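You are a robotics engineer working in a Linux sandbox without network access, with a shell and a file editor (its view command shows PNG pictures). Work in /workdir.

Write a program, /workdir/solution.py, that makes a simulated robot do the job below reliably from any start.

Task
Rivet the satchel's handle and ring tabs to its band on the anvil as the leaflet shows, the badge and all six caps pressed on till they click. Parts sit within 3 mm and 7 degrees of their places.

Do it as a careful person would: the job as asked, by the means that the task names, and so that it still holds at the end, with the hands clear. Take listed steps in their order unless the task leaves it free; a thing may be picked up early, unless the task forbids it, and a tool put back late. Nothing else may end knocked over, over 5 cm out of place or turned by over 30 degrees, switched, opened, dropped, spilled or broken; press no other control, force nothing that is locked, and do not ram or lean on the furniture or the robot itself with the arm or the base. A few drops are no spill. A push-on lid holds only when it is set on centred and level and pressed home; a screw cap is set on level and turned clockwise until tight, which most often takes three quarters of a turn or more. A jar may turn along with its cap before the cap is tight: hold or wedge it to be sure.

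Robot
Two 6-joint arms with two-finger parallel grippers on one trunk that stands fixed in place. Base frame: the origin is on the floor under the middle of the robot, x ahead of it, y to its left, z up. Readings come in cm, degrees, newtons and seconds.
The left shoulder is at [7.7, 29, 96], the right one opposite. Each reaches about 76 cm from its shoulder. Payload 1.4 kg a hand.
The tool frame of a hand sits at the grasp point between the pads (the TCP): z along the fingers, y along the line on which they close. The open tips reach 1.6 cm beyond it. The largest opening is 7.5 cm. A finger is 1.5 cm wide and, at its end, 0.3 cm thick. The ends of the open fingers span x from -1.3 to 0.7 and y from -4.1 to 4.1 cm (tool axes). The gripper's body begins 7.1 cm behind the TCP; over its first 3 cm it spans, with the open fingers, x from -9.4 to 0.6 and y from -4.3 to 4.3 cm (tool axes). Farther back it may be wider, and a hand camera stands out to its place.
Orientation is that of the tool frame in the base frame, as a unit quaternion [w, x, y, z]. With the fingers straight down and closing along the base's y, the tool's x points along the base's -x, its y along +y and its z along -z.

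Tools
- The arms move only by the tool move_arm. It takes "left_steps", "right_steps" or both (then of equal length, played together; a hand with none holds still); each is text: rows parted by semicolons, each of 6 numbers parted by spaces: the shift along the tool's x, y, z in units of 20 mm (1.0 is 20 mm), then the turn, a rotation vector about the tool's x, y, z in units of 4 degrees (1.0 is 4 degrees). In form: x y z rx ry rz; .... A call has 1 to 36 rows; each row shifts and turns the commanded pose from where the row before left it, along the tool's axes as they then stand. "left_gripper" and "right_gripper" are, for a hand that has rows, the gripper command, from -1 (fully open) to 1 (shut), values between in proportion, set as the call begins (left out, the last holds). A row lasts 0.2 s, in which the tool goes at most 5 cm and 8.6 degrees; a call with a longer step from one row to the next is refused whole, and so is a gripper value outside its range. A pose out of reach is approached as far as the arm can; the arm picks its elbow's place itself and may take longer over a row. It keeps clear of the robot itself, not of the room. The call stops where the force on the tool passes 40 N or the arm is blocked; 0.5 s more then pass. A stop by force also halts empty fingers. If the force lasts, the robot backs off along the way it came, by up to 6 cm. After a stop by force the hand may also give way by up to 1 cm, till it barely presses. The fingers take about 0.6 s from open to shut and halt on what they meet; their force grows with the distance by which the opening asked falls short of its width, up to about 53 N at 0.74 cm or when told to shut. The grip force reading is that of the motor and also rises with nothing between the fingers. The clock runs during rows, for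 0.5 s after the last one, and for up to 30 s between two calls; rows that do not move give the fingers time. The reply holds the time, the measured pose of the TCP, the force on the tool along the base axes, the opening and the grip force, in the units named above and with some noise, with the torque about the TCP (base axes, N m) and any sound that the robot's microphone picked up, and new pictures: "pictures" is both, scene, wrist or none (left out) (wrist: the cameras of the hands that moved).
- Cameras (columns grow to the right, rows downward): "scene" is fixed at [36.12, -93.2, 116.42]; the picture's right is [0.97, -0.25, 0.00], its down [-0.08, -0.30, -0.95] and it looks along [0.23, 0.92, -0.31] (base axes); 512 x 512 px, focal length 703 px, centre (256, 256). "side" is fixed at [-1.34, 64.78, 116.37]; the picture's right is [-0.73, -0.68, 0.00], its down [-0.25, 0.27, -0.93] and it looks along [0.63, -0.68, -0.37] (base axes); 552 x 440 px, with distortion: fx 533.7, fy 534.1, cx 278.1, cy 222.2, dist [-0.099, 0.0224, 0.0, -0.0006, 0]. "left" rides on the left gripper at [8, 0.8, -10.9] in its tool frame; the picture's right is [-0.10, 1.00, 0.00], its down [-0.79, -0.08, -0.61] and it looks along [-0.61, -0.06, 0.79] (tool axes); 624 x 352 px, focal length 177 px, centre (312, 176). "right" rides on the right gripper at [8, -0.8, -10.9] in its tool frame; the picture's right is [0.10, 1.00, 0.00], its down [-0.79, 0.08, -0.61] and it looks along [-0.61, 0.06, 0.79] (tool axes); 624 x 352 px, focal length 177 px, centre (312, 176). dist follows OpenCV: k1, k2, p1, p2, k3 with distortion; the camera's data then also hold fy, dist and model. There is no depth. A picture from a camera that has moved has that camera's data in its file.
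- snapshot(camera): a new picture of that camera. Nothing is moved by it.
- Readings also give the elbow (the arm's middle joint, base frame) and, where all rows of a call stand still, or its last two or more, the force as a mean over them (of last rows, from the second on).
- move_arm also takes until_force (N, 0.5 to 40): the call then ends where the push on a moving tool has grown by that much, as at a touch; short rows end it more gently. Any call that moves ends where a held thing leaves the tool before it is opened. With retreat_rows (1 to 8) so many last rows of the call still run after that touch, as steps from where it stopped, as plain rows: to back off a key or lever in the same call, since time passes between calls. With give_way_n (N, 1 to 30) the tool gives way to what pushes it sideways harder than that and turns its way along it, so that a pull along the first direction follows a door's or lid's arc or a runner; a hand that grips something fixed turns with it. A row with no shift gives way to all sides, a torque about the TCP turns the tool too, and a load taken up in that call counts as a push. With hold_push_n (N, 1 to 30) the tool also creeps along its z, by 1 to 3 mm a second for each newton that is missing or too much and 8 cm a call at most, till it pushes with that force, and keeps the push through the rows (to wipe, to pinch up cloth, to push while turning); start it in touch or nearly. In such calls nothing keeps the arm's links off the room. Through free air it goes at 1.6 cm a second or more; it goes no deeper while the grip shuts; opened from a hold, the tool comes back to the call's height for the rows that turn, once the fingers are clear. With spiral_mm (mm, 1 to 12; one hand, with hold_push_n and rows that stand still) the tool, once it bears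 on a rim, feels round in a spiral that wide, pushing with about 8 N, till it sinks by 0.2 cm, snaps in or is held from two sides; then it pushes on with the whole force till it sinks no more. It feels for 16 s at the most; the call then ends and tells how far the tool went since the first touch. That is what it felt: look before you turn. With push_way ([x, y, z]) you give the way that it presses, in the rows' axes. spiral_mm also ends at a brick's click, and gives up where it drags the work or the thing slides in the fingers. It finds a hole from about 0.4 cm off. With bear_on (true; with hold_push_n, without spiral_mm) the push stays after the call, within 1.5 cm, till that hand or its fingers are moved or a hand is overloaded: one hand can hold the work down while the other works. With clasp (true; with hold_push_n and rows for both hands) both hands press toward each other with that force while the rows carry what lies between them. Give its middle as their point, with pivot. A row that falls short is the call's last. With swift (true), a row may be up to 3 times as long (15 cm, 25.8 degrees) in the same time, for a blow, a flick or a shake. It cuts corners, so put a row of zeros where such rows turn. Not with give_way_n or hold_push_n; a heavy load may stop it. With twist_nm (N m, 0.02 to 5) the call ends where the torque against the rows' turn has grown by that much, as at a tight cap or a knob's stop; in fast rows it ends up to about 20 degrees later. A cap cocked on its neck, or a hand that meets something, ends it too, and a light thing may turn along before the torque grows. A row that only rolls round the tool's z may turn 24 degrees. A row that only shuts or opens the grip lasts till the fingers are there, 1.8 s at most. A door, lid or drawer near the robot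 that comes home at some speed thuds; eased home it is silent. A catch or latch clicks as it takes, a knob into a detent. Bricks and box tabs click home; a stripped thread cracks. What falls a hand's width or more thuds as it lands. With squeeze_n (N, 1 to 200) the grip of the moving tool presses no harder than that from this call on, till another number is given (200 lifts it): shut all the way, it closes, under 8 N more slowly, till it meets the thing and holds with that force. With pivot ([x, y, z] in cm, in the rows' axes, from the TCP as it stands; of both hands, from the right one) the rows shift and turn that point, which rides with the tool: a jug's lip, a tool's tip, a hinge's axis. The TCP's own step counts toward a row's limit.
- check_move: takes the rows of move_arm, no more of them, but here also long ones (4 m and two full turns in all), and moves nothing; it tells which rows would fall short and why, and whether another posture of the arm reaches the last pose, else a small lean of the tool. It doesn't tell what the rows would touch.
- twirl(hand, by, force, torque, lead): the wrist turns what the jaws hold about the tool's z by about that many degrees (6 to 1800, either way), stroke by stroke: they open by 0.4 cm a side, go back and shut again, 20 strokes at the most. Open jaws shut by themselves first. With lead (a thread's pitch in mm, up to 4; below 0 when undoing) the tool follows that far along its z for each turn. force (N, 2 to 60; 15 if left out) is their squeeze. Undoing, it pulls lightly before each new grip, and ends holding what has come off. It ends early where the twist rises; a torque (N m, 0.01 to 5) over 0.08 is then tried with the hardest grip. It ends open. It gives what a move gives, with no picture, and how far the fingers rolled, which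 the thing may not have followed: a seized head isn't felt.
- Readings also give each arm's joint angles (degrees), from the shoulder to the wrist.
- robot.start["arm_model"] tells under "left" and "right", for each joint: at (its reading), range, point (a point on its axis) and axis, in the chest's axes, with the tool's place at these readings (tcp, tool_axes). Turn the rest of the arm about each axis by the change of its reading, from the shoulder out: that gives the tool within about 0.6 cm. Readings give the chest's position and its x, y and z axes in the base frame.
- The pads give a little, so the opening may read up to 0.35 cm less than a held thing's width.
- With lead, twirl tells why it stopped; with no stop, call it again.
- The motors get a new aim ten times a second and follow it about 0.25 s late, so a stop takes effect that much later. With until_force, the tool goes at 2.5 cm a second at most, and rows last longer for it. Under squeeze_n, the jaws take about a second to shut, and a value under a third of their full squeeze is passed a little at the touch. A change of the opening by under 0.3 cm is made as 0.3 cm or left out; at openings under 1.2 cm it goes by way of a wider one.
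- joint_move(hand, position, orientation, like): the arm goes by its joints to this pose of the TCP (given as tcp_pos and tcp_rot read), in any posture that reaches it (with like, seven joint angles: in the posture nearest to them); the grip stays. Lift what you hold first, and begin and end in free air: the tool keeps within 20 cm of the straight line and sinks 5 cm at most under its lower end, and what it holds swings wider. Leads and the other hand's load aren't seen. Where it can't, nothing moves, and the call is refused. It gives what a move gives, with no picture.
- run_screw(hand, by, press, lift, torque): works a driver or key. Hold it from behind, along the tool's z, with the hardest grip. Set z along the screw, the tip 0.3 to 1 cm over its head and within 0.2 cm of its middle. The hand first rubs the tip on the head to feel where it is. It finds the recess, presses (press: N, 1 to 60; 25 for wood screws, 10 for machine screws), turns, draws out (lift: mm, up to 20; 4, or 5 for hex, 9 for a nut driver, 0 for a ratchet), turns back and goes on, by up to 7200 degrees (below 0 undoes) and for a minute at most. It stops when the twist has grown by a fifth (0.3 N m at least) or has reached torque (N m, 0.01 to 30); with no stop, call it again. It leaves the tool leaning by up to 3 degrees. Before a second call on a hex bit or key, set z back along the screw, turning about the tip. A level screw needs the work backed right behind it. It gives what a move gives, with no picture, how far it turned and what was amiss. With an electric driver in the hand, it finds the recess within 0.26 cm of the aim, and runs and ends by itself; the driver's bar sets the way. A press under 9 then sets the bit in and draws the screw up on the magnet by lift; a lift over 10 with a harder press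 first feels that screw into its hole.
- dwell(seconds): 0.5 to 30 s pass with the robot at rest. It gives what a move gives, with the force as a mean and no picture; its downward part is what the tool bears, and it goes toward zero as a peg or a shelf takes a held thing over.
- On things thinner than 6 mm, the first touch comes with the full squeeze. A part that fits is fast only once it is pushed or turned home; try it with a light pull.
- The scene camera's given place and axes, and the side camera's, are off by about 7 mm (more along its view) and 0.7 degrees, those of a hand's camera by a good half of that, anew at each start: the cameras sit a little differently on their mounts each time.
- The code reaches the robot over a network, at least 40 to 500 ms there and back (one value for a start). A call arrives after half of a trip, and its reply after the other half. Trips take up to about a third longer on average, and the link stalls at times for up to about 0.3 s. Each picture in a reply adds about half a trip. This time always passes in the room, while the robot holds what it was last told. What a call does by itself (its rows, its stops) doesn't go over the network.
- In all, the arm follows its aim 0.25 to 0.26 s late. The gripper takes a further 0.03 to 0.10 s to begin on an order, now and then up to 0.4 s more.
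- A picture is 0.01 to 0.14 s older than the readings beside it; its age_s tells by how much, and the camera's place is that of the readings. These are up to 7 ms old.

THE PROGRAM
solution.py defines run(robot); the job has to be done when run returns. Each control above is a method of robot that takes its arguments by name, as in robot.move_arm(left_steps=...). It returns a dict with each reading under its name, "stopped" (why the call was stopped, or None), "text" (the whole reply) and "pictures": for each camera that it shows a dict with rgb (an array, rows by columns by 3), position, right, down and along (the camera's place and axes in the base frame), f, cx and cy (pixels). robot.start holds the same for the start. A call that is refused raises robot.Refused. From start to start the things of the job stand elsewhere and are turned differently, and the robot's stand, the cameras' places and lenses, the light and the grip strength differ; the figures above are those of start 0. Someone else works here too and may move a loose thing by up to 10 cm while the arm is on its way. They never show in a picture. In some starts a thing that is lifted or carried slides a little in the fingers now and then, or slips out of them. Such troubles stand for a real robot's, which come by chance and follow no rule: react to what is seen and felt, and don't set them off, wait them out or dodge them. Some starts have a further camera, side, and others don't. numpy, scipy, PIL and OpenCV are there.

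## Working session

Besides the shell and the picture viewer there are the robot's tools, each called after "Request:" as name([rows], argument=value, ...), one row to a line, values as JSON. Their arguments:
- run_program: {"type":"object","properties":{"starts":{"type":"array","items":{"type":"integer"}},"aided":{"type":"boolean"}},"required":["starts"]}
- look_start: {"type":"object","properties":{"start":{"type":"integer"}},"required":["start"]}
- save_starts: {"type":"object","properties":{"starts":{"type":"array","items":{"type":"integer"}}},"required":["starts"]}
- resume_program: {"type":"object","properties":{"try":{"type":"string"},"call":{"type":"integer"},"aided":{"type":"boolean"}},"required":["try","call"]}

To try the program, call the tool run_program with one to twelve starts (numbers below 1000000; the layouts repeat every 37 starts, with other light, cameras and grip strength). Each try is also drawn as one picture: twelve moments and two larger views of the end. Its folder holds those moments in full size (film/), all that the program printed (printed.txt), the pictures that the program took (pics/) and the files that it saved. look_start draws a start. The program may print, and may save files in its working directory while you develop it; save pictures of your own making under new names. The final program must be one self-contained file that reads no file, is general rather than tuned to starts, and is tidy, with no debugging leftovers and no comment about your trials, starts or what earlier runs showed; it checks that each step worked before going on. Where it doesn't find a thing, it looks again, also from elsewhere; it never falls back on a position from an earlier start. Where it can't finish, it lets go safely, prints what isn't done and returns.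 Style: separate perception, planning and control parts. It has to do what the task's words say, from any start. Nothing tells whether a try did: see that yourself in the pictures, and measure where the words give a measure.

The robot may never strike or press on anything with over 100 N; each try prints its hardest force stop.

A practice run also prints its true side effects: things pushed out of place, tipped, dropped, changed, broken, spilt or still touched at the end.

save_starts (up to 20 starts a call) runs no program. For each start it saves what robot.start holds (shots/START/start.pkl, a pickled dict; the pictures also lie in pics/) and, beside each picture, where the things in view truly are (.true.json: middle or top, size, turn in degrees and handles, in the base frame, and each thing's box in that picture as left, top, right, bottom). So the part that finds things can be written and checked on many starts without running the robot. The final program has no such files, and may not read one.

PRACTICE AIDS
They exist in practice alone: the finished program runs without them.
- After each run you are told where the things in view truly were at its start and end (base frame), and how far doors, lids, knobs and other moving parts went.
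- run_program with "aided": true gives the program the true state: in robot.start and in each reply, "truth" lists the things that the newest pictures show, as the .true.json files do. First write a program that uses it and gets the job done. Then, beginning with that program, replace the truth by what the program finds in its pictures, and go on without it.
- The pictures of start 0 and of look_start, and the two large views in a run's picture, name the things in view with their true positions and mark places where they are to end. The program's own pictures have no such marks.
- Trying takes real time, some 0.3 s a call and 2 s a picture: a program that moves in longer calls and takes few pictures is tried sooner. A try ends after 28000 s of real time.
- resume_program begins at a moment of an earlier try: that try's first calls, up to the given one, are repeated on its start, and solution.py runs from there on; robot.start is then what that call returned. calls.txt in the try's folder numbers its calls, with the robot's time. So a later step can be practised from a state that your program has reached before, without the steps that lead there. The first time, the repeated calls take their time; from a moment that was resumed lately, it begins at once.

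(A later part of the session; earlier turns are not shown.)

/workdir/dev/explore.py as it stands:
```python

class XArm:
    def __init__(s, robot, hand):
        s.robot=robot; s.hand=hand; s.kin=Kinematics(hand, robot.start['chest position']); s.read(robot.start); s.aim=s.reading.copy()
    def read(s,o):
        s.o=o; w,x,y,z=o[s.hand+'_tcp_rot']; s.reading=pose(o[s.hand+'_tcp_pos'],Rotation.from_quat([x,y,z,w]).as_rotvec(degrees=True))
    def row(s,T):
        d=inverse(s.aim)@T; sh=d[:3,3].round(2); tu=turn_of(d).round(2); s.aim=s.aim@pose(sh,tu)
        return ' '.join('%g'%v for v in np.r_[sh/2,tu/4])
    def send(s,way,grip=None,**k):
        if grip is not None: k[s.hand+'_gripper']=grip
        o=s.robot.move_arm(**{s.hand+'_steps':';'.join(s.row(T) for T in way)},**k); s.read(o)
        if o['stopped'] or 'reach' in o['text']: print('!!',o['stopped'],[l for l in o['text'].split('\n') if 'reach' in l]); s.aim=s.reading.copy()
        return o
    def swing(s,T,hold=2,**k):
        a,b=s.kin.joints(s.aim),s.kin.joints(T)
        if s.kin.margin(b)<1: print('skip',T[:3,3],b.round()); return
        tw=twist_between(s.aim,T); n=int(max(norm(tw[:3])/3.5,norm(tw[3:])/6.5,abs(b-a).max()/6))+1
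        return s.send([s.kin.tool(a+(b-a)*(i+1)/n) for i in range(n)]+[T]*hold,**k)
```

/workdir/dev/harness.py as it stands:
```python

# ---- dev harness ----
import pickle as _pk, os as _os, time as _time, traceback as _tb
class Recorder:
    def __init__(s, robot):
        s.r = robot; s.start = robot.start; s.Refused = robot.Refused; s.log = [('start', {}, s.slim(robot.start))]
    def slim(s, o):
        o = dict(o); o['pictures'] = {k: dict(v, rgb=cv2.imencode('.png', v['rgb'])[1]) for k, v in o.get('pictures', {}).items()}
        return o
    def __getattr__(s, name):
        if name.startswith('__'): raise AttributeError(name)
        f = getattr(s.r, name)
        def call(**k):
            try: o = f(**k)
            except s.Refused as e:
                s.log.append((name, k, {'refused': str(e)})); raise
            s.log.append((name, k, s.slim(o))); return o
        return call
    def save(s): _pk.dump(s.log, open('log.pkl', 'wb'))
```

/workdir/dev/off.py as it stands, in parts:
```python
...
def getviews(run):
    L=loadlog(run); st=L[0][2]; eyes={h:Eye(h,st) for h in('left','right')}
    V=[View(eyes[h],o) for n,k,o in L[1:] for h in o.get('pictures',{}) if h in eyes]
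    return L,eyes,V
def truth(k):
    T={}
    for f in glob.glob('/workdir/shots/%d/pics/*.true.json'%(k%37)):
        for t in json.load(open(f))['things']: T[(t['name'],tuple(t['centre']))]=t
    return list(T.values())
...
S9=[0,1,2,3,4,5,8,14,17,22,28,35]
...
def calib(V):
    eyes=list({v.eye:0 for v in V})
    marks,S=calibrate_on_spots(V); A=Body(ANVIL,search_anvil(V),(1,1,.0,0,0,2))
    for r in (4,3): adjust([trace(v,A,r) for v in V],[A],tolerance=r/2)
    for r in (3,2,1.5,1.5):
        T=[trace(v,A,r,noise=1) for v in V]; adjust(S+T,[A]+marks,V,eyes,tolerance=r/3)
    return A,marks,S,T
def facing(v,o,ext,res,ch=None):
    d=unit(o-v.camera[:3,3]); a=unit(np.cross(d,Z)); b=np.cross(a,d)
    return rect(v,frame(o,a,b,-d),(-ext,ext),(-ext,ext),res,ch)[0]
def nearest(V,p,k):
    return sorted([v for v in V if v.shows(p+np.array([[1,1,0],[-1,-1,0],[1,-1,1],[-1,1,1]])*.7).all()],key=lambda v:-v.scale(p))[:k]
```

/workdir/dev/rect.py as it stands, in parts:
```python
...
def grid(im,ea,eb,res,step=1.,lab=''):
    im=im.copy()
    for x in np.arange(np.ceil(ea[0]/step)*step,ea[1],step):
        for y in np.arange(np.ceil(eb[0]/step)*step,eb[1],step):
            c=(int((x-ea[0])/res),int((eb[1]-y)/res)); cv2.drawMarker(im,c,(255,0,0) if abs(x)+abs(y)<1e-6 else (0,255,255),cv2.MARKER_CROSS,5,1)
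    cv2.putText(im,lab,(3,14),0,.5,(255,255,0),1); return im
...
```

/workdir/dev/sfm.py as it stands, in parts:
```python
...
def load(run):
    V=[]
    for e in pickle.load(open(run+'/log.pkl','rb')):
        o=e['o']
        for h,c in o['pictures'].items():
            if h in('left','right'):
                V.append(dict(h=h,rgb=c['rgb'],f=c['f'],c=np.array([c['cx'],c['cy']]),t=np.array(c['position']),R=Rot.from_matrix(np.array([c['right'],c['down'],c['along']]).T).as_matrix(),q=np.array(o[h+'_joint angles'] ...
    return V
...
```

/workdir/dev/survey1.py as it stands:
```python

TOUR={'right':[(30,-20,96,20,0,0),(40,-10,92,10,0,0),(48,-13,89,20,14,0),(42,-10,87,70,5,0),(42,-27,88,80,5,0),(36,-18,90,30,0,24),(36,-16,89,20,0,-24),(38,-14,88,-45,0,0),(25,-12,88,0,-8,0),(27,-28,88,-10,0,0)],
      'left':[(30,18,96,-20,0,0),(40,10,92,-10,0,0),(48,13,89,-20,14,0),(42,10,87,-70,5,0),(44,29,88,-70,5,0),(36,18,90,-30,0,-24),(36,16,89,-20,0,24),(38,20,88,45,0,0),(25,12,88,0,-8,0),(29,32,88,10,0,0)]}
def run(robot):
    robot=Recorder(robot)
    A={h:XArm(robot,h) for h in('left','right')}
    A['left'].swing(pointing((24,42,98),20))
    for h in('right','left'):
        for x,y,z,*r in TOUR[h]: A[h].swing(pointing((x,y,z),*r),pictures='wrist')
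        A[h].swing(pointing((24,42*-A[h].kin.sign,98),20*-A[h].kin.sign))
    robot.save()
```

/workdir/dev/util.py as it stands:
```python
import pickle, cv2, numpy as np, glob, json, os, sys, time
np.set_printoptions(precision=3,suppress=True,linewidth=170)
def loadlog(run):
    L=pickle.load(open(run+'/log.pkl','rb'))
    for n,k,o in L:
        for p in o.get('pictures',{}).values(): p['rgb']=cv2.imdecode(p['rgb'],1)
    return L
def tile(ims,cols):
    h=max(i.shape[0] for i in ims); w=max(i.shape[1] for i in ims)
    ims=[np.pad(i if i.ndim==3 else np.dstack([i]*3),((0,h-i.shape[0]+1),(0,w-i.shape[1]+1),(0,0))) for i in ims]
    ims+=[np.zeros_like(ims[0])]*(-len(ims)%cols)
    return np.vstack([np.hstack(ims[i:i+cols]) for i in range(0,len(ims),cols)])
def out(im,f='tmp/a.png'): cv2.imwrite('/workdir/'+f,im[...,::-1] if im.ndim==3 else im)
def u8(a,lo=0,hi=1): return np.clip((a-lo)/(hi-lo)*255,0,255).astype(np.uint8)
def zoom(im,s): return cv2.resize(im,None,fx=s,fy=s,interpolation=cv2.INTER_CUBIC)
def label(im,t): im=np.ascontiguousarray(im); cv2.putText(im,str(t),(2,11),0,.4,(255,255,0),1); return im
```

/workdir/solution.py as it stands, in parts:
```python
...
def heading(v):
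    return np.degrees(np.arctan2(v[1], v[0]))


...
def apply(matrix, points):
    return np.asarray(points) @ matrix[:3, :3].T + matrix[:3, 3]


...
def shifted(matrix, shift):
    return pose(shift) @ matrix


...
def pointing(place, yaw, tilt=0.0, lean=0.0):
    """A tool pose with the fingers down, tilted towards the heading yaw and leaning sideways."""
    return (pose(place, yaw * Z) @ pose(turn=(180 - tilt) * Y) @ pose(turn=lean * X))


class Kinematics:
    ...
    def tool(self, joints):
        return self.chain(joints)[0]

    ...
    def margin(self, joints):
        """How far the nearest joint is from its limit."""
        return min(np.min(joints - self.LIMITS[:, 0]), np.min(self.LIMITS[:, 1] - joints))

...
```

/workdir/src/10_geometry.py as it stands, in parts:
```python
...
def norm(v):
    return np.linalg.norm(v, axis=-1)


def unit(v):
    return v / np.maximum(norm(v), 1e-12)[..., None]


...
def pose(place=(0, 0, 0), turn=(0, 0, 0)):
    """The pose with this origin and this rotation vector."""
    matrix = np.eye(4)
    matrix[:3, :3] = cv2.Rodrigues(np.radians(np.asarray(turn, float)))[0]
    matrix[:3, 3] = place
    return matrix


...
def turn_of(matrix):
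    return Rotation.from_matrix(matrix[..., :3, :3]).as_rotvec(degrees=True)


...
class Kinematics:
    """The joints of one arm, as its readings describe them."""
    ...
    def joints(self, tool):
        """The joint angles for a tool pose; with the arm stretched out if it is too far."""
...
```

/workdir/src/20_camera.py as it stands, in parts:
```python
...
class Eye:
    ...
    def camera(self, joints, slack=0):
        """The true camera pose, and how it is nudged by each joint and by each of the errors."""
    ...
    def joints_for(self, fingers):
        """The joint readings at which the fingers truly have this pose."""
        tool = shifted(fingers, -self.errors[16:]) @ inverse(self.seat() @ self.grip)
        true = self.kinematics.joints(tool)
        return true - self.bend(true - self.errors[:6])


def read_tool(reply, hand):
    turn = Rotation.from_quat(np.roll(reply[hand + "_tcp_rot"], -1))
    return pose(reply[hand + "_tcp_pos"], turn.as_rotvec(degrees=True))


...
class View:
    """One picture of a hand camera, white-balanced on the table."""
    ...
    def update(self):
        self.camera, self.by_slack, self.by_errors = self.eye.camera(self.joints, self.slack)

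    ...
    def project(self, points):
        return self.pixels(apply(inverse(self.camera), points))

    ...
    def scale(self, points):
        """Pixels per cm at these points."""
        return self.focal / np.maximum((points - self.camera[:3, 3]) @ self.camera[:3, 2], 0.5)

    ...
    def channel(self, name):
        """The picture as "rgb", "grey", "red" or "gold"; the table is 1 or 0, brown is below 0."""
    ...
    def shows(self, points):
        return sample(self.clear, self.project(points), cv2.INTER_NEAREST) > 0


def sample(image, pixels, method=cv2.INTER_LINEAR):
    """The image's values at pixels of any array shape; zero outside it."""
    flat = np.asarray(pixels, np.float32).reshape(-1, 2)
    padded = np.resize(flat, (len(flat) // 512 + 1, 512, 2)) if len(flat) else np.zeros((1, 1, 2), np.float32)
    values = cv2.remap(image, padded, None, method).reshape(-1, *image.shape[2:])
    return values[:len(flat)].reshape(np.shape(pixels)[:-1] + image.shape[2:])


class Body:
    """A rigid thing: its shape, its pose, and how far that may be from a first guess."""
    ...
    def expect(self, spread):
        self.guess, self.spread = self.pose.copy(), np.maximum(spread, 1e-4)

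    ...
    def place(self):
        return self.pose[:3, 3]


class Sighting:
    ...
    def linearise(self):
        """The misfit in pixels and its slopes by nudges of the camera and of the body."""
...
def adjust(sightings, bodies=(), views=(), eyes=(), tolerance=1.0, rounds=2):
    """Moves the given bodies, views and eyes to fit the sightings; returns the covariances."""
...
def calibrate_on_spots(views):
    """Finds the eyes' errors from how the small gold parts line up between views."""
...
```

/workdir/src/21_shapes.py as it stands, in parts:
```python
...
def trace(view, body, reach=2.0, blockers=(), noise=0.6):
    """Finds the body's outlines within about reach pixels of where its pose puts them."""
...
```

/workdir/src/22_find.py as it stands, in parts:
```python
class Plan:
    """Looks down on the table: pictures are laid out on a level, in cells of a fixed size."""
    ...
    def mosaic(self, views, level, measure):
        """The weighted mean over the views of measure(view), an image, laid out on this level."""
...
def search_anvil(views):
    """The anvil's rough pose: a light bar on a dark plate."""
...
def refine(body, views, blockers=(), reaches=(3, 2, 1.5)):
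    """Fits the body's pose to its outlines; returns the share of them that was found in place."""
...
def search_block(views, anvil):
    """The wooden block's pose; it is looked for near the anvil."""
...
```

View /workdir/tmp/a.png

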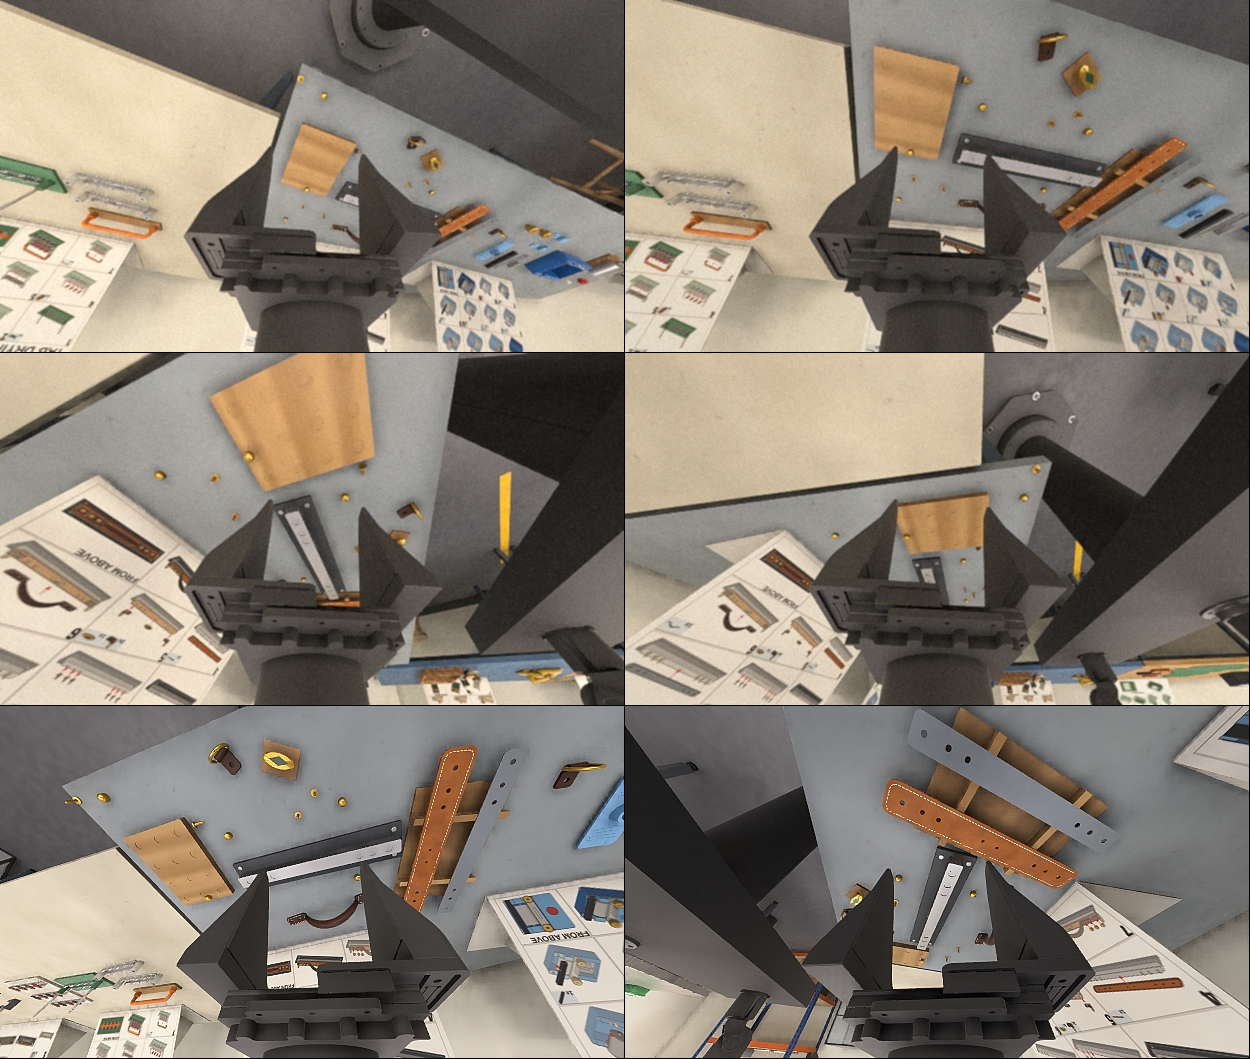

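```bash
cd /workdir; cat > tmp/t3.py <<'E'
exec(open('/workdir/dev/off.py').read())
ims=[]
for k in S9:
    L,eyes,V=getviews('runs/009_start%d'%k); t=time.time()
    A,marks,S,T=calib(V); B=Body(BLOCK,search_block(V,A),(1,1,0,0,0,3)); b0=B.place.copy(); q=refine(B,V,[A])
    r=np.concatenate([abs(s.linearise()[0]) for s in T]); rs=np.array([norm(s.linearise()[0]) for s in S])
    print(k,'t%.1f'%(time.time()-t),'anvil',A.place[:2].round(2),turn_of(A.pose)[2].round(1),'block',(b0-A.place)[:2].round(2),(B.place-A.place)[:2].round(2),turn_of(B.pose)[2].round(1),'%.2f'%q,'res %.2f %.2f n=%d'%(np.median(r),np.median(rs),len(rs)))
    if k in (2,3,8,14):
        P=Plan(0.2,(20,-45),(80,50)); m=np.dstack([P.mosaic(V,75.2,lambda v:v.channel('rgb')[...,c]) for c in range(3)]); ims.append(u8(m,0,1.8))
out(tile(ims,4))
E
python3 tmp/t3.py
```

```text
0 t3.4 anvil [52.02 -1.69] 89.9 block [ -6.  -24.4] [ -5.5  -24.55] 90.2 0.49 res 0.15 0.26 n=140
1 t3.3 anvil [41.55  8.87] 90.1 block [ -5.6 -24.8] [ -5.49 -24.73] 89.9 0.65 res 0.21 0.25 n=158
2 t3.0 anvil [46.36  8.92] 89.7 block [ -5.2 -24. ] [ -4.97 -23.88] 90.7 0.81 res 0.12 0.22 n=131
3 t3.3 anvil [46.55  9.1 ] 90.3 block [ -6.4 -23.2] [ -6.02 -23.23] 94.3 0.75 res 0.14 0.22 n=161
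4 t3.5 anvil [47.04 -6.09] 90.0 block [ -5.6 -24.4] [ -5.39 -24.79] 90.1 0.62 res 0.08 0.24 n=183
5 t3.1 anvil [56.69  3.83] 89.9 block [ -6.  -24.8] [ -5.46 -24.69] 90.2 0.67 res 0.13 0.20 n=146
8 t3.0 anvil [41.6  14.52] 90.4 block [ -4.8 -24. ] [ -4.57 -24.05] 91.0 0.58 res 0.21 0.26 n=145
14 t2.8 anvil [51.95  8.97] 89.8 block [ -8.  -25.6] [ -7.8  -25.72] 91.1 0.64 res 0.15 0.30 n=144
17 t3.1 anvil [47.32  8.9 ] 90.1 block [ -4.8 -21.2] [ -4.49 -21.19] 83.1 0.60 res 0.17 0.27 n=153
22 t3.2 anvil [46.95 -1.3 ] 90.0 block [ -5.6 -24.4] [ -5.42 -24.57] 90.0 0.53 res 0.13 0.18 n=188
28 t2.8 anvil [52.28 -1.3 ] 89.9 block [ -6.  -24.4] [ -5.55 -24.7 ] 90.5 0.58 res 0.18 0.24 n=128
35 t2.7 anvil [46.99 -6.16] 90.0 block [ -7.2 -24.4] [ -7.01 -24.46] 88.7 0.51 res 0.17 0.20 n=126
```

View /workdir/tmp/a.png

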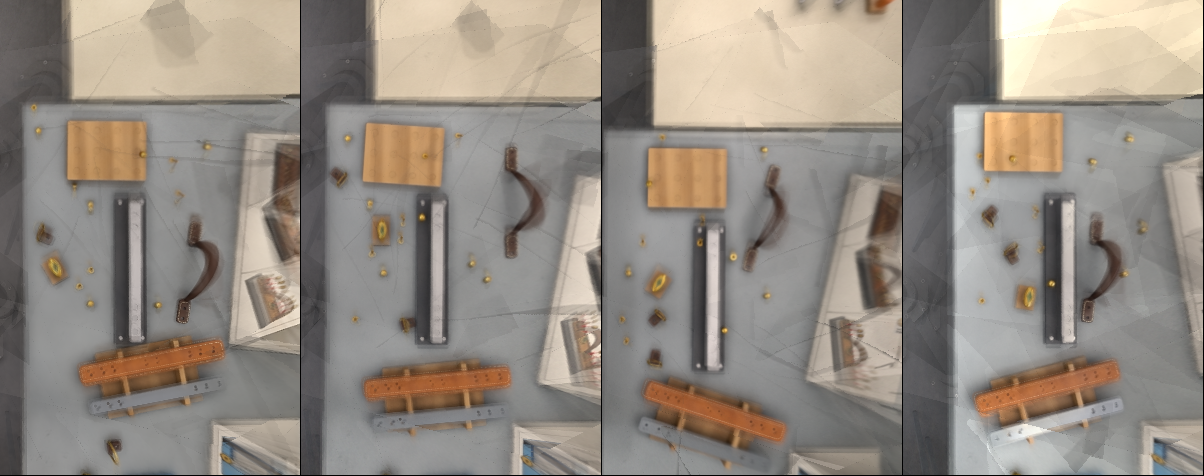

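```bash
cd /workdir; ls runs/005_start0 | head; cat > tmp/t3.py <<'E'
exec(open('/workdir/dev/off.py').read())
L=pickle.load(open('runs/005_start0/log.pkl','rb')); print(type(L),len(L)); print(type(L[1]), [type(x) for x in L[1]] if isinstance(L[1],(tuple,list)) else L[1].keys())
L=loadlog('runs/009_start2')
print(L[3][2]['text'])
# aim vs reading
for h in ('left','right'):
    K=Kinematics(h,L[0][2]['chest position']); aim=read_tool(L[0][2],h); prev=K.joints(aim)
    for n,k,o in L[1:]:
        if h+'_steps' in k:
            for r in k[h+'_steps'].split(';'):
                r=np.array(r.split(),float); aim=aim@pose(r[:3]*2,r[3:]*4)
            q=K.joints(aim); print(h,(K.joints(read_tool(o,h))-q).round(2),np.sign(q-prev),(read_tool(o,h)-aim)[:3,3].round(2),o[h+'_ft_force']); prev=q
E
python3 tmp/t3.py
```

```text
calls.txt
film
film.png
kba.pkl
log.pkl
pics
printed.txt
sfm.pkl
solution.py
<class 'list'> 104
<class 'dict'> dict_keys(['h', 'cp', 'cR', 'o', 'kw', 'grip'])
time_s: 7.9
left_tcp_pos: [23.9, 41.91, 97.95]
left_tcp_rot: [-0.003, -0.173, 0.985, 0.0]
left_ft_force: [0.3, 1.2, -0.7]
left_mean force: [0.73, 0.06, -0.06]
left_ft_torque: [0.02, 0.0, 0.03]
left_grip_width: 7.5
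left_grasp_force: 0.2
left_joint angles: [-31.2, -2.8, 0.0, 107.5, 75.6, 90.2, -11.3]
left_elbow: [6.59, 30.39, 122.42]
right_tcp_pos: [40.01, -10.07, 92.17]
right_tcp_rot: [0.002, -0.088, 0.996, -0.001]
right_ft_force: [-0.2, -0.6, 0.0]
right_mean force: [-1.68, -0.75, -0.79]
right_ft_torque: [0.02, 0.0, 0.02]
right_grip_width: 7.5
right_grasp_force: 0.0
right_joint angles: [28.4, 38.1, 0.0, 67.0, 74.7, 90.2, 18.3]
right_elbow: [22.09, -21.29, 116.78]
right joints allow a turn about the tool's z of: [100.0, -140.0]
chest position: [0.0, -0.0, 95.99]
chest axes: [[1.0, 0.0, 0.0], [0.0, 1.0, 0.0], [0.0, 0.0, 1.0]]
left [ 0.14 -0.01  0.18  0.14  0.12  0.06] [-1. -1.  1. -1. -1. -1.] [-0.1  -0.09 -0.05] [0.1, 0.0, -0.5]
left [ 0.17 -0.22  0.18  0.   -0.11  0.24] [ 1.  1. -1. -1. -1.  1.] [-0.13 -0.08  0.03] [-0.2, 0.6, 0.1]
left [-0.3  -0.79  1.02 -0.94 -0.2  -0.51] [ 1.  1. -1.  1. -1.  1.] [0.09 0.16 0.08] [-1.4, 0.3, -0.1]
left [-0.03 -0.42  0.58 -0.41 -0.05  0.  ] [-1.  1.  1. -1.  1. -1.] [-0.05  0.03  0.06] [1.7, -0.4, 0.4]
left [-0.09  0.38 -0.1  -0.09  0.02  0.3 ] [ 1. -1.  1.  1. -1. -1.] [ 0.04  0.04 -0.22] [0.2, -0.2, -0.2]
left [ 0.07  0.39 -0.25  0.17  0.32  0.19] [-1. -1.  1. -1. -1. -1.] [ 0.01  0.04 -0.12] [1.2, -0.3, -0.2]
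left [-0.1   0.27 -0.06 -0.13 -0.16 -0.28] [ 1. -1.  1.  1.  1.  1.] [ 0.05  0.   -0.14] [1.6, -0.1, 1.0]
left [ 0.09 -0.14 -0.04 -0.01  0.1   0.24] [-1.  1. -1.  1. -1. -1.] [ 0.02 -0.04  0.08] [-0.3, -0.2, -0.6]
left [ 0.06  0.09  0.15 -0.11 -0.22 -0.16] [-1. -1.  1. -1.  1.  1.] [-0.08 -0.08 -0.1 ] [0.1, 0.6, -0.1]
left [-0.14  0.2  -0.24  0.12  0.08  0.21] [ 1. -1.  1.  1. -1. -1.] [ 0.11  0.01 -0.01] [0.6, -0.4, -0.4]
left [ 0.02  0.15 -0.05  0.01 -0.11 -0.11] [-1. -1.  1. -1.  1. -1.] [ 0.01 -0.03 -0.04] [0.5, -0.7, 0.7]
left [0.09 0.35 0.2  0.03 0.1  0.13] [-1. -1. -1.  1.  1. -1.] [-0.06 -0.06 -0.19] [-0.3, -0.5, -0.5]
right [ 0.31  0.61 -0.59  0.47  0.12  0.39] [-1. -1.  1. -1.  0. -1.] [ 0.01  0.15 -0.01] [1.0, 0.5, 0.7]
right [ 0.   -0.27  0.02  0.09  0.2  -0.1 ] [ 1.  1. -1.  1.  0.  1.] [ 0.01 -0.07  0.17] [-0.2, -0.6, 0.0]
right [ 0.07 -0.17 -0.07  0.11 -0.05  0.1 ] [-1.  1.  1. -1.  1. -1.] [-0.02  0.07  0.16] [-0.9, 0.6, -0.1]
right [-0.08 -0.12  0.4  -0.44  0.22  0.06] [ 1. -1.  1.  1. -1. -1.] [ 0.05 -0.1  -0.08] [0.8, -0.1, 0.0]
right [ 0.12  0.38 -0.32  0.19  0.3   0.42] [-1. -1.  1. -1. -1. -1.] [ 0.02 -0.   -0.08] [0.1, -0.3, 0.4]
right [-0.05  0.16  0.02 -0.29 -0.34 -0.4 ] [ 1. -1.  1.  1.  1.  1.] [ 0.05  0.07 -0.14] [1.1, -0.3, 0.7]
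right [ 0.15 -0.31  0.05 -0.14  0.23  0.12] [-1.  1. -1.  1. -1. -1.] [0.04 0.04 0.11] [0.0, 0.3, 0.5]
right [ 0.01  0.36 -0.25  0.21  0.01 -0.21] [ 1. -1.  1. -1.  1.  1.] [-0.02 -0.01 -0.11] [0.2, 0.8, -0.3]
right [ 0.    0.04 -0.03  0.03  0.22  0.24] [ 1. -1.  1.  1. -1. -1.] [ 0.03 -0.04 -0.02] [0.1, -0.5, -0.1]
right [ 0.27  0.29 -0.31  0.37 -0.04  0.03] [-1. -1.  1. -1.  1. -1.] [-0.02  0.11  0.03] [0.7, 0.7, -0.7]
right [ 0.34  0.19  0.35 -0.43  0.04  0.15] [-1. -1. -1.  1.  1. -1.] [ 0.1   0.09 -0.22] [0.3, 0.5, 0.5]
```

```bash
cd /workdir; cat > dev/closeups.py <<'E'

def calib(V):
    eyes=list({v.eye:0 for v in V})
    marks,S=calibrate_on_spots(V); A=Body(ANVIL,search_anvil(V),(1,1,.0,0,0,2))
    for r in (4,3): adjust([trace(v,A,r) for v in V],[A],tolerance=r/2)
    for r in (3,2,1.5,1.5):
        T=[trace(v,A,r,noise=1) for v in V]; adjust(S+T,[A]+marks,V,eyes,tolerance=r/3)
    return A
def run(robot):
    robot=Recorder(robot)
    A={h:XArm(robot,h) for h in('left','right')}; E={h:Eye(h,robot.start) for h in A}; V=[]; TR={}
    def note(o):
        t=o['truth']; t=t['things'] if isinstance(t,dict) else t
        for x in t: TR[(x['name'],tuple(np.round(x['centre'])))]=x
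    A['left'].swing(pointing((24,42,98),20))
    for h in('right','left'):
        for x,y,z,*r in TOUR[h]:
            o=A[h].swing(pointing((x,y,z),*r),pictures='wrist'); V.append(View(E[h],o)); note(o)
        A[h].swing(pointing((24,42*-A[h].kin.sign,98),20*-A[h].kin.sign))
    an=calib(V)
    # badge: green
    P=Plan(0.3,(22,-25),(70,35)); g=lambda v:(lambda c:np.clip((c[...,1]-np.maximum(c[...,0],c[...,2]))/(c[...,1]+.1),0,1))(v.channel('rgb'))
    m=cv2.GaussianBlur(P.mosaic(V,76,g),(0,0),1); bp=P.grid[np.unravel_index(m.argmax(),m.shape)]
    T=[]
    for u in(-10,0,10): T+=[(apply(an.pose,(u,0,4.5)),y,t) for y,t in((0,0),(-60,10),(60,10),(0,30))]
    T+=[(np.r_[bp,78.5],y,t) for y,t in((0,0),(-70,-15),(70,-15),(0,30),(0,-20))]
    for x in TR.values():
        c=np.array(x['centre']); d=pose(c,x['yaw']*Z)
        if 'tab' in x['name']: T+=[(c+3.6*Z,y,t) for y,t in((0,0),(-70,-15),(70,-15),(0,30),(-35,-10),(35,-10))]
        if 'band' in x['name']:
            for u in(-10,0,10): T+=[(apply(d,(u,3.3,2.4)),y,t) for y,t in((0,0),(-70,0),(70,0),(0,30))]
        if 'handle' in x['name']:
            for u in(-9.5,0,9.5): T+=[(apply(d,(u,0,5.3)),y,t) for y,t in((0,10),(-60,5),(60,5),(0,32))]
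    for h in('right','left'):
        a=A[h]; K=a.kin; n=0
        for p,y,t in T:
            if (h=='right' and p[1]>an.place[1]+5) or (h=='left' and p[1]<an.place[1]-12): continue
            F=pointing(p,heading(p-K.base)+y,t); q=E[h].joints_for(F)
            if K.margin(q)<3: continue
            if norm(a.aim[:3,3]-p)>3:
                if a.aim[2,3]<84: a.swing(shifted(a.aim,(85-a.aim[2,3])*Z),hold=0)
                a.swing(shifted(K.tool(q),max(0,85-p[2])*Z),hold=0)
            elif True:
                a.swing(shifted(a.aim,2*Z),hold=0); a.swing(shifted(K.tool(q),2*Z),hold=0)
            a.swing(K.tool(q),pictures='wrist'); n+=1
        a.swing(shifted(a.aim,6*Z),hold=0)
        a.swing(pointing((24,42*-K.sign,98),20*-K.sign)); print(h,n)
    robot.save()
E
cat src/*.py dev/harness.py dev/explore.py <(sed -n '1,/^def run/p' dev/survey1.py | head -n -1) dev/closeups.py > solution.py; python3 -c "import ast;ast.parse(open('solution.py').read())"; python3 - <<'E'
import sys; sys.path.insert(0,'/workdir/dev')
from util import *
L=loadlog('/workdir/runs/009_start2'); t=L[3][2]['truth']; print(type(t), str(t)[:300])
E
```

```text
<class 'list'> [{'name': 'stiffening strip', 'centre': [52.0, 33.8, 76.1], 'size': [26.8, 2.8, 0.2], 'yaw': -11.0, 'tilt': 0, 'foot_top_z': [76.0, 76.1]}, {'name': 'leather band', 'centre': [50.8, 27.2, 76.2], 'size': [28.4, 4.0, 0.3], 'yaw': -11.0, 'tilt': 0, 'foot_top_z': [76.0, 76.3]}, {'name': 'rivet post', 'c
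```

Request:
run_program(starts=[2,4,22], aided=true)

```text
start 2: the program ran to its end; ended at 395 s after 184 calls; force stops 0; side effects: none; picture: runs/010_start2/film.png
truly, at the start (base frame, cm): stiffening strip middle [52.0, 33.8, 76.1], turned -11.0 degrees; leather band middle [50.8, 27.2, 76.2], turned -11.0 degrees; rivet post middle [28.2, -23.4, 74.8], turned 49.0 degrees; rivet post middle [39.4, 8.6, 74.8], turned 150.0 degrees; rivet post middle [57.7, -5.7, 74.8], turned -100.0 degrees; rivet post middle [36.3, -7.2, 74.4], turned -166.0 degrees; rivet post middle [37.1, 11.9, 74.8], turned 11.0 degrees; rivet post middle [56.4, -12.5, 74.8], turned -6.0 degrees; leather handle middle [59.9, 9.1, 76.7], turned 99.0 degrees; ring tab middle [44.4, 45.1, 75.5], turned 173.0 degrees; ring tab middle [30.3, 1.9, 75.5], turned -156.0 degrees; rivet cap middle [63.5, -15.2, 74.5], turned 33.0 degrees; rivet cap middle [39.4, 15.5, 74.5], turned 86.0 degrees; rivet cap middle [39.4, -3.7, 74.5], turned -141.0 degrees; rivet cap middle [29.1, -18.8, 74.5], turned -139.0 degrees; rivet cap middle [53.2, 15.8, 74.5], turned 25.0 degrees
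truly, at the end (base frame, cm): stiffening strip middle [52.0, 33.8, 76.1], turned -11.0 degrees; leather band middle [50.8, 27.2, 76.2], turned -11.0 degrees; rivet post middle [28.2, -23.4, 74.8], turned 49.0 degrees; rivet post middle [39.4, 8.6, 74.8], turned 150.0 degrees; rivet post middle [36.3, -7.2, 74.4], turned -166.0 degrees; rivet post middle [37.1, 11.9, 74.8], turned 11.0 degrees; rivet post middle [56.4, -12.5, 74.8], turned -6.0 degrees; leather handle middle [59.9, 9.1, 76.7], turned 99.0 degrees; ring tab middle [44.4, 45.1, 75.5], turned 173.0 degrees; ring tab middle [30.3, 1.9, 75.5], turned -156.0 degrees; rivet cap middle [63.5, -15.2, 74.5], turned 33.0 degrees; rivet cap middle [39.4, 15.5, 74.5], turned 86.0 degrees; rivet cap middle [39.4, -3.7, 74.5], turned -141.0 degrees; rivet cap middle [29.1, -18.8, 74.5], turned -139.0 degrees; rivet cap middle [53.2, 15.8, 74.5], turned 25.0 degrees; rivet cap middle [49.6, -13.9, 75.7], turned 104.0 degrees
right 14
left 39

start 4: the program ran to its end; ended at 287 s after 147 calls; force stops 0; side effects: none; picture: runs/010_start4/film.png
truly, at the start (base frame, cm): stiffening strip middle [47.9, 24.6, 76.1], turned -12.0 degrees; leather band middle [46.5, 18.0, 76.2], turned -12.0 degrees; rivet post middle [32.1, -9.2, 74.8], turned 42.0 degrees; rivet post middle [53.7, -29.2, 74.8], turned 164.0 degrees; rivet post middle [58.3, -28.6, 74.8], turned 136.0 degrees; rivet post middle [43.7, -26.7, 76.0], turned 90.0 degrees; rivet post middle [28.6, -22.9, 74.8], turned -14.0 degrees; rivet post middle [50.6, -26.6, 74.8], turned 11.0 degrees; leather handle middle [60.0, -12.8, 76.7], turned 90.0 degrees; ring tab middle [30.5, -31.5, 75.5], turned 86.0 degrees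; ring tab middle [36.1, 8.5, 75.5], turned -14.0 degrees; rivet cap middle [40.2, -21.5, 74.5], turned -1.0 degrees; rivet cap middle [54.4, -13.8, 74.5], turned -117.0 degrees; rivet cap middle [34.0, -14.3, 74.5], turned 100.0 degrees; rivet cap middle [52.9, -23.0, 74.5], turned -72.0 degrees; rivet cap middle [37.5, -17.2, 74.5], turned 142.0 degrees
truly, at the end (base frame, cm): stiffening strip middle [47.9, 24.6, 76.1], turned -12.0 degrees; leather band middle [46.5, 18.0, 76.2], turned -12.0 degrees; rivet post middle [32.1, -9.2, 74.8], turned 42.0 degrees; rivet post middle [53.7, -29.2, 74.8], turned 164.0 degrees; rivet post middle [58.3, -28.6, 74.8], turned 136.0 degrees; rivet post middle [43.7, -26.7, 76.0], turned 90.0 degrees; rivet post middle [28.6, -22.9, 74.8], turned -14.0 degrees; rivet post middle [50.6, -26.6, 74.8], turned 11.0 degrees; leather handle middle [60.0, -12.8, 76.7], turned 90.0 degrees; ring tab middle [30.5, -31.5, 75.5], turned 86.0 degrees; ring tab middle [36.1, 8.5, 75.5], turned -14.0 degrees; rivet cap middle [40.2, -21.5, 74.5], turned -1.0 degrees; rivet cap middle [54.4, -13.8, 74.5], turned -117.0 degrees; rivet cap middle [34.0, -14.3, 74.5], turned 100.0 degrees; rivet cap middle [52.9, -23.0, 74.5], turned -72.0 degrees; rivet cap middle [37.5, -17.2, 74.5], turned 142.0 degrees
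skip [46.94600313 -6.45667218 85.99834719] [30. 74. 14. 93. 89. -2.]
!! None ["right hand out of reach, approached as far as the arm can: row 1 (row 1: the arm would meet the robot's body; short by 0.4 cm and 0.0 degrees)"]
right 21
left 20

start 22: the program ran to its end; ended at 309 s after 147 calls; force stops 0; side effects: none; picture: runs/010_start22/film.png
truly, at the start (base frame, cm): stiffening strip middle [46.1, 31.9, 76.1], turned 6.0 degrees; leather band middle [46.7, 25.2, 76.2], turned 6.0 degrees; rivet post middle [39.7, -13.9, 74.8], turned -135.0 degrees; rivet post middle [26.9, -22.7, 74.8], turned 138.0 degrees; rivet post middle [30.3, -1.7, 74.8], turned 26.0 degrees; rivet post middle [31.1, -6.8, 74.8], turned -151.0 degrees; rivet post middle [43.2, -28.4, 76.0], turned -4.0 degrees; rivet post middle [41.2, -4.0, 74.8], turned -114.0 degrees; leather handle middle [56.9, -13.0, 76.7], turned 65.0 degrees; ring tab middle [57.8, 2.2, 75.5], turned 135.0 degrees; ring tab middle [57.8, 9.6, 75.5], turned -151.0 degrees; rivet cap middle [38.3, -10.3, 74.5], turned 161.0 degrees; rivet cap middle [36.4, 7.5, 74.5], turned -66.0 degrees; rivet cap middle [30.3, -17.0, 74.5], turned 65.0 degrees; rivet cap middle [51.4, -28.5, 74.5], turned 74.0 degrees; rivet cap middle [31.2, -23.3, 74.5], turned 45.0 degrees
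truly, at the end (base frame, cm): stiffening strip middle [46.1, 31.9, 76.1], turned 6.0 degrees; leather band middle [46.7, 25.2, 76.2], turned 6.0 degrees; rivet post middle [39.7, -13.9, 74.8], turned -135.0 degrees; rivet post middle [26.9, -22.7, 74.8], turned 138.0 degrees; rivet post middle [30.3, -1.7, 74.8], turned 26.0 degrees; rivet post middle [31.1, -6.8, 74.8], turned -151.0 degrees; rivet post middle [41.2, -4.0, 74.8], turned -114.0 degrees; leather handle middle [56.9, -13.0, 76.7], turned 65.0 degrees; ring tab middle [57.8, 2.2, 75.5], turned 135.0 degrees; ring tab middle [57.8, 9.6, 75.5], turned -151.0 degrees; rivet cap middle [38.3, -10.3, 74.5], turned 161.0 degrees; rivet cap middle [36.4, 7.5, 74.5], turned -66.0 degrees; rivet cap middle [30.3, -17.0, 74.5], turned 65.0 degrees; rivet cap middle [51.4, -28.5, 74.5], turned 74.0 degrees; rivet cap middle [31.2, -23.3, 74.5], turned 45.0 degrees; rivet cap middle [36.1, -1.0, 74.5], turned -47.0 degrees
skip [61.17102902 -3.99851073 84.73185487] [25. 77. 14. 58. 90.  3.]
skip [61.16800826 -3.99689938 87.73388066] [25. 74. 14. 61. 90.  3.]
right 17
skip [48.02416437 -2.71464387 85.09533906] [ 39.  75.  14.  84.  82. -60.]
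skip [57.9691007  28.96567919 84.93189993] [  6.  76.  14.  88.  90. -67.]
left 25
```

```bash
cd /workdir
cat > tmp/mk.py <<'E'
exec(open('/workdir/dev/off.py').read())
C={}
for k in (2,4,22):
    L,eyes,V=getviews('runs/010_start%d'%k); t=time.time()
    A,marks,S,T=calib(V[:20])
    for v in V[20:]: v.update()
    for r in (4,3,2,1.5):
        T=[trace(v,A,r,noise=1) for v in V]; adjust(S+T,[A]+marks,V,list(eyes.values()),tolerance=r/3)
    marks,S=calibrate_on_spots(V); A.expect((1,1,0,0,0,2))
    for r in (4,3): adjust([trace(v,A,r) for v in V],[A],tolerance=r/2)
    for r in (3,2,1.5,1.5):
        T=[trace(v,A,r,noise=1) for v in V]; adjust(S+T,[A]+marks,V,list(eyes.values()),tolerance=r/3)
    r=np.concatenate([abs(s.linearise()[0]) for s in T]); rs=np.array([norm(s.linearise()[0]) for s in S]); print(k,len(V),np.median(r),np.median(rs),A.place,time.time()-t)
    for e in eyes.values(): print(e.errors.round(2))
    C[k]=dict(errors={h:e.errors for h,e in eyes.items()},slack=[v.slack for v in V],anvil=A.pose,marks=[m.place for m in marks])
pickle.dump(C,open('tmp/C.pkl','wb'))
E
python3 tmp/mk.py
cat >> dev/off.py <<'E'
def loadC(k):
    C=pickle.load(open('/workdir/tmp/C.pkl','rb'))[k]; L,eyes,V=getviews('/workdir/runs/010_start%d'%k)
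    for h in eyes: eyes[h].errors=C['errors'][h]
    for v,s in zip(V,C['slack']): v.slack=s; v.update()
    return eyes,V,Body(ANVIL,C['anvil'],(1,1,0,0,0,2))
def tr(k,name): return [t for t in truth(k) if name in t['name']]
E
cat > tmp/t3.py <<'E'
exec(open('/workdir/dev/off.py').read())
eyes,V,A=loadC(2); ims=[]
for t in tr(2,'tab'):
    p=np.array(t['centre'])
    ims+=[facing(v,p,2.6,.025) for v in nearest(V,p,6)]
eyes,V,A=loadC(22)
for t in tr(22,'tab'):
    p=np.array(t['centre'])
    ims+=[facing(v,p,2.6,.025) for v in nearest(V,p,6)]
out(tile(ims,6))
E
python3 tmp/t3.py
```

```text
2 73 0.15019513123246497 0.4421123347383601 [46.403  8.932 74.   ] 22.21466040611267
[-0.59 -0.36  0.54  3.59 -1.89 -1.33  0.   -0.13  0.42  0.44  0.02 -0.59  0.59 -0.41 -0.32 -0.23  0.79  0.14  0.08]
[-0.38 -0.49  0.67  0.44  0.26  3.08  0.   -0.12  0.32  0.3  -0.36  0.32 -0.42 -0.2  -0.27 -0.06 -0.88 -0.05  0.42]
4 61 0.10025403166577007 0.3508739011446053 [47.031 -6.167 74.   ] 20.459497690200806
[-0.13 -0.62  0.12 -1.07  0.27  2.36  0.   -0.09  0.23  0.41 -0.19  0.18  0.19  0.16 -0.02 -0.01 -0.93 -0.05  0.18]
[-0.22 -0.97  0.8  -2.27  0.37  1.45  0.01 -0.03  0.05  0.03 -0.   -0.1   1.17  0.02 -0.23 -0.15 -0.95 -0.12  0.47]
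22 62 0.125458672950856 0.37247452221834426 [46.994 -1.358 74.   ] 20.908931493759155
[-0.26 -0.41 -0.26  1.58 -0.53  2.13  0.01 -0.11  0.16  0.44 -0.57 -0.33 -0.7   0.21 -0.24 -0.08  0.   -0.03 -0.05]
[-0.19 -0.73  0.53 -1.66  0.07 -3.6   0.01 -0.14  0.06  0.29 -0.3   0.31  0.34 -0.05  0.17  0.15 -1.19 -0.13  0.25]
```

View /workdir/tmp/a.png

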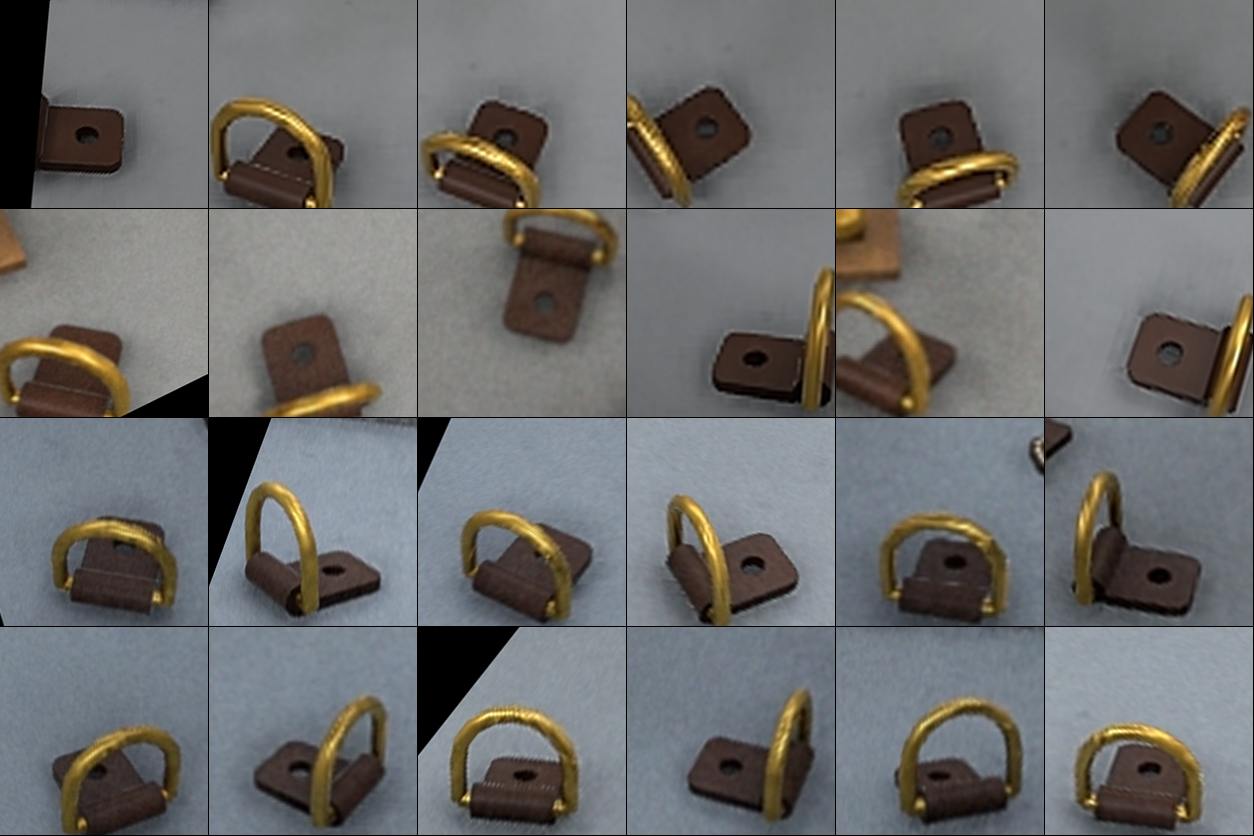

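```bash
cd /workdir; cat > tmp/t3.py <<'E'
exec(open('/workdir/dev/off.py').read())
ims=[]
for k in (2,22):
    eyes,V,A=loadC(k)
    P=Plan(0.3,(22,-25),(70,35)); g=lambda v:(lambda c:np.clip((c[...,1]-np.maximum(c[...,0],c[...,2]))/(c[...,1]+.1),0,1))(v.channel('rgb'))
    m=cv2.GaussianBlur(P.mosaic(V,76,g),(0,0),1); bp=np.r_[P.grid[np.unravel_index(m.argmax(),m.shape)],75.3]; print(bp)
    vs=sorted([v for v in V if v.shows(bp+np.array([[1,1,0],[-1,-1,0],[1,-1,1],[-1,1,1]])*1.2).all() and v.scale(bp)>6],key=lambda v:unit(v.camera[:3,3]-bp)[2])
    ims+=[facing(v,bp,3.6,.035) for v in vs[:4]+vs[-2:]]
    t=tr(k,'handle')[0]; F=pose(t['centre'],t['yaw']*Z)
    for u in (-9,9):
        p=apply(F,(u,0,-2.2)); ims+=[facing(v,p,3.6,.035) for v in nearest(V,p,3)]
out(tile(ims,6))
E
python3 tmp/t3.py
```

```text
[31.   8.6 75.3]
[40.3  1.4 75.3]
```

View /workdir/tmp/a.png

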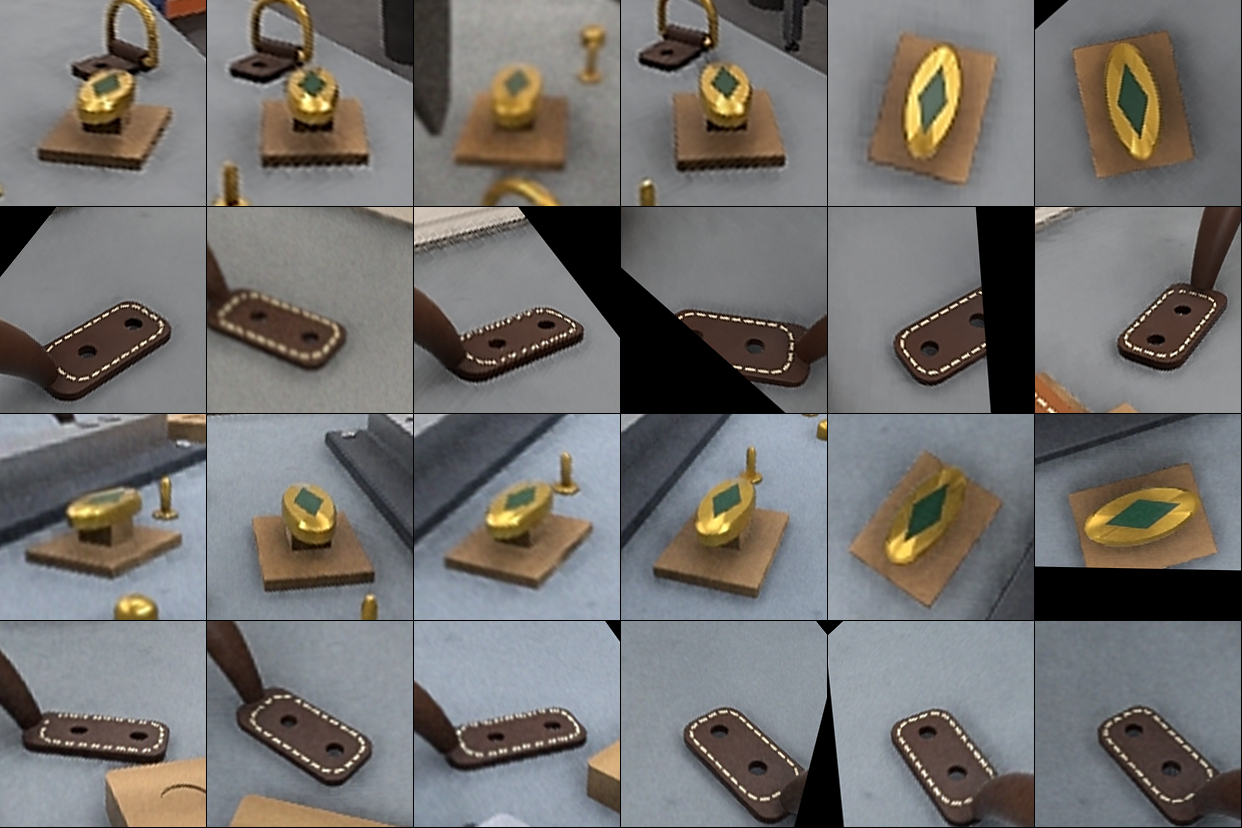

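```bash
cd /workdir; cat >> dev/off.py <<'E'
def blend(V,F,ea,eb,res,power=6,top=None):
    A,B=np.meshgrid(np.arange(ea[0],ea[1],res)+res/2,np.arange(eb[1],eb[0],-res)-res/2); P=apply(F,np.dstack([A,B,0*A])); tot=wt=0
    for v in V:
        uv=v.project(P); d=v.camera[:3,3]-P; w=sample(cv2.erode(v.clear,np.ones((5,5))),uv,cv2.INTER_NEAREST)*(v.scale(P)/10*np.clip(unit(d)@F[:3,2],0,1))**power*(((P-v.camera[:3,3])@v.camera[:3,2])>2)
        tot=tot+w[...,None]*sample(v.channel('rgb'),uv,cv2.INTER_CUBIC); wt=wt+w
    return tot/np.maximum(wt,1e-12)[...,None]
def ticks(im,ea,eb,res):
    im=np.ascontiguousarray(im)
    for a in range(int(np.ceil(ea[0])),int(ea[1])+1):
        x=int((a-ea[0])/res); cv2.line(im,(x,0),(x,6 if a%5 else 14),(255,255,0))
    for b in range(int(np.ceil(eb[0])),int(eb[1])+1):
        y=int((eb[1]-b)/res); cv2.line(im,(0,y),(6 if b else 14,y),(255,255,0))
    return im
E
cat > tmp/t3.py <<'E'
exec(open('/workdir/dev/off.py').read())
ims=[]
eyes,V,A=loadC(2); V=[v for v in V if v.eye.hand=='left']
t=tr(2,'band')[0]; F=pose((*t['centre'][:2],76.3),t['yaw']*Z)
ims.append(ticks(u8(blend(V,F,(-16,16),(-4,10),.025),0,1.8),(-16,16),(-4,10),.025))
ims.append(ticks(u8(blend(V,shifted(A.pose,2.5*Z),(-16,16),(-2,2),.025),0.6,1.7),(-16,16),(-2,2),.025))
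t=tr(2,'handle')[0]; F=pose((*t['centre'][:2],76.3),t['yaw']*Z)@pose(turn=90*X)
ims.append(ticks(u8(blend(V,F,(-16,16),(-3,4),.025,3),0,1.3),(-16,16),(-3,4),.025))
out(np.vstack(ims))
E
python3 tmp/t3.py
```

```text
(no output)
```

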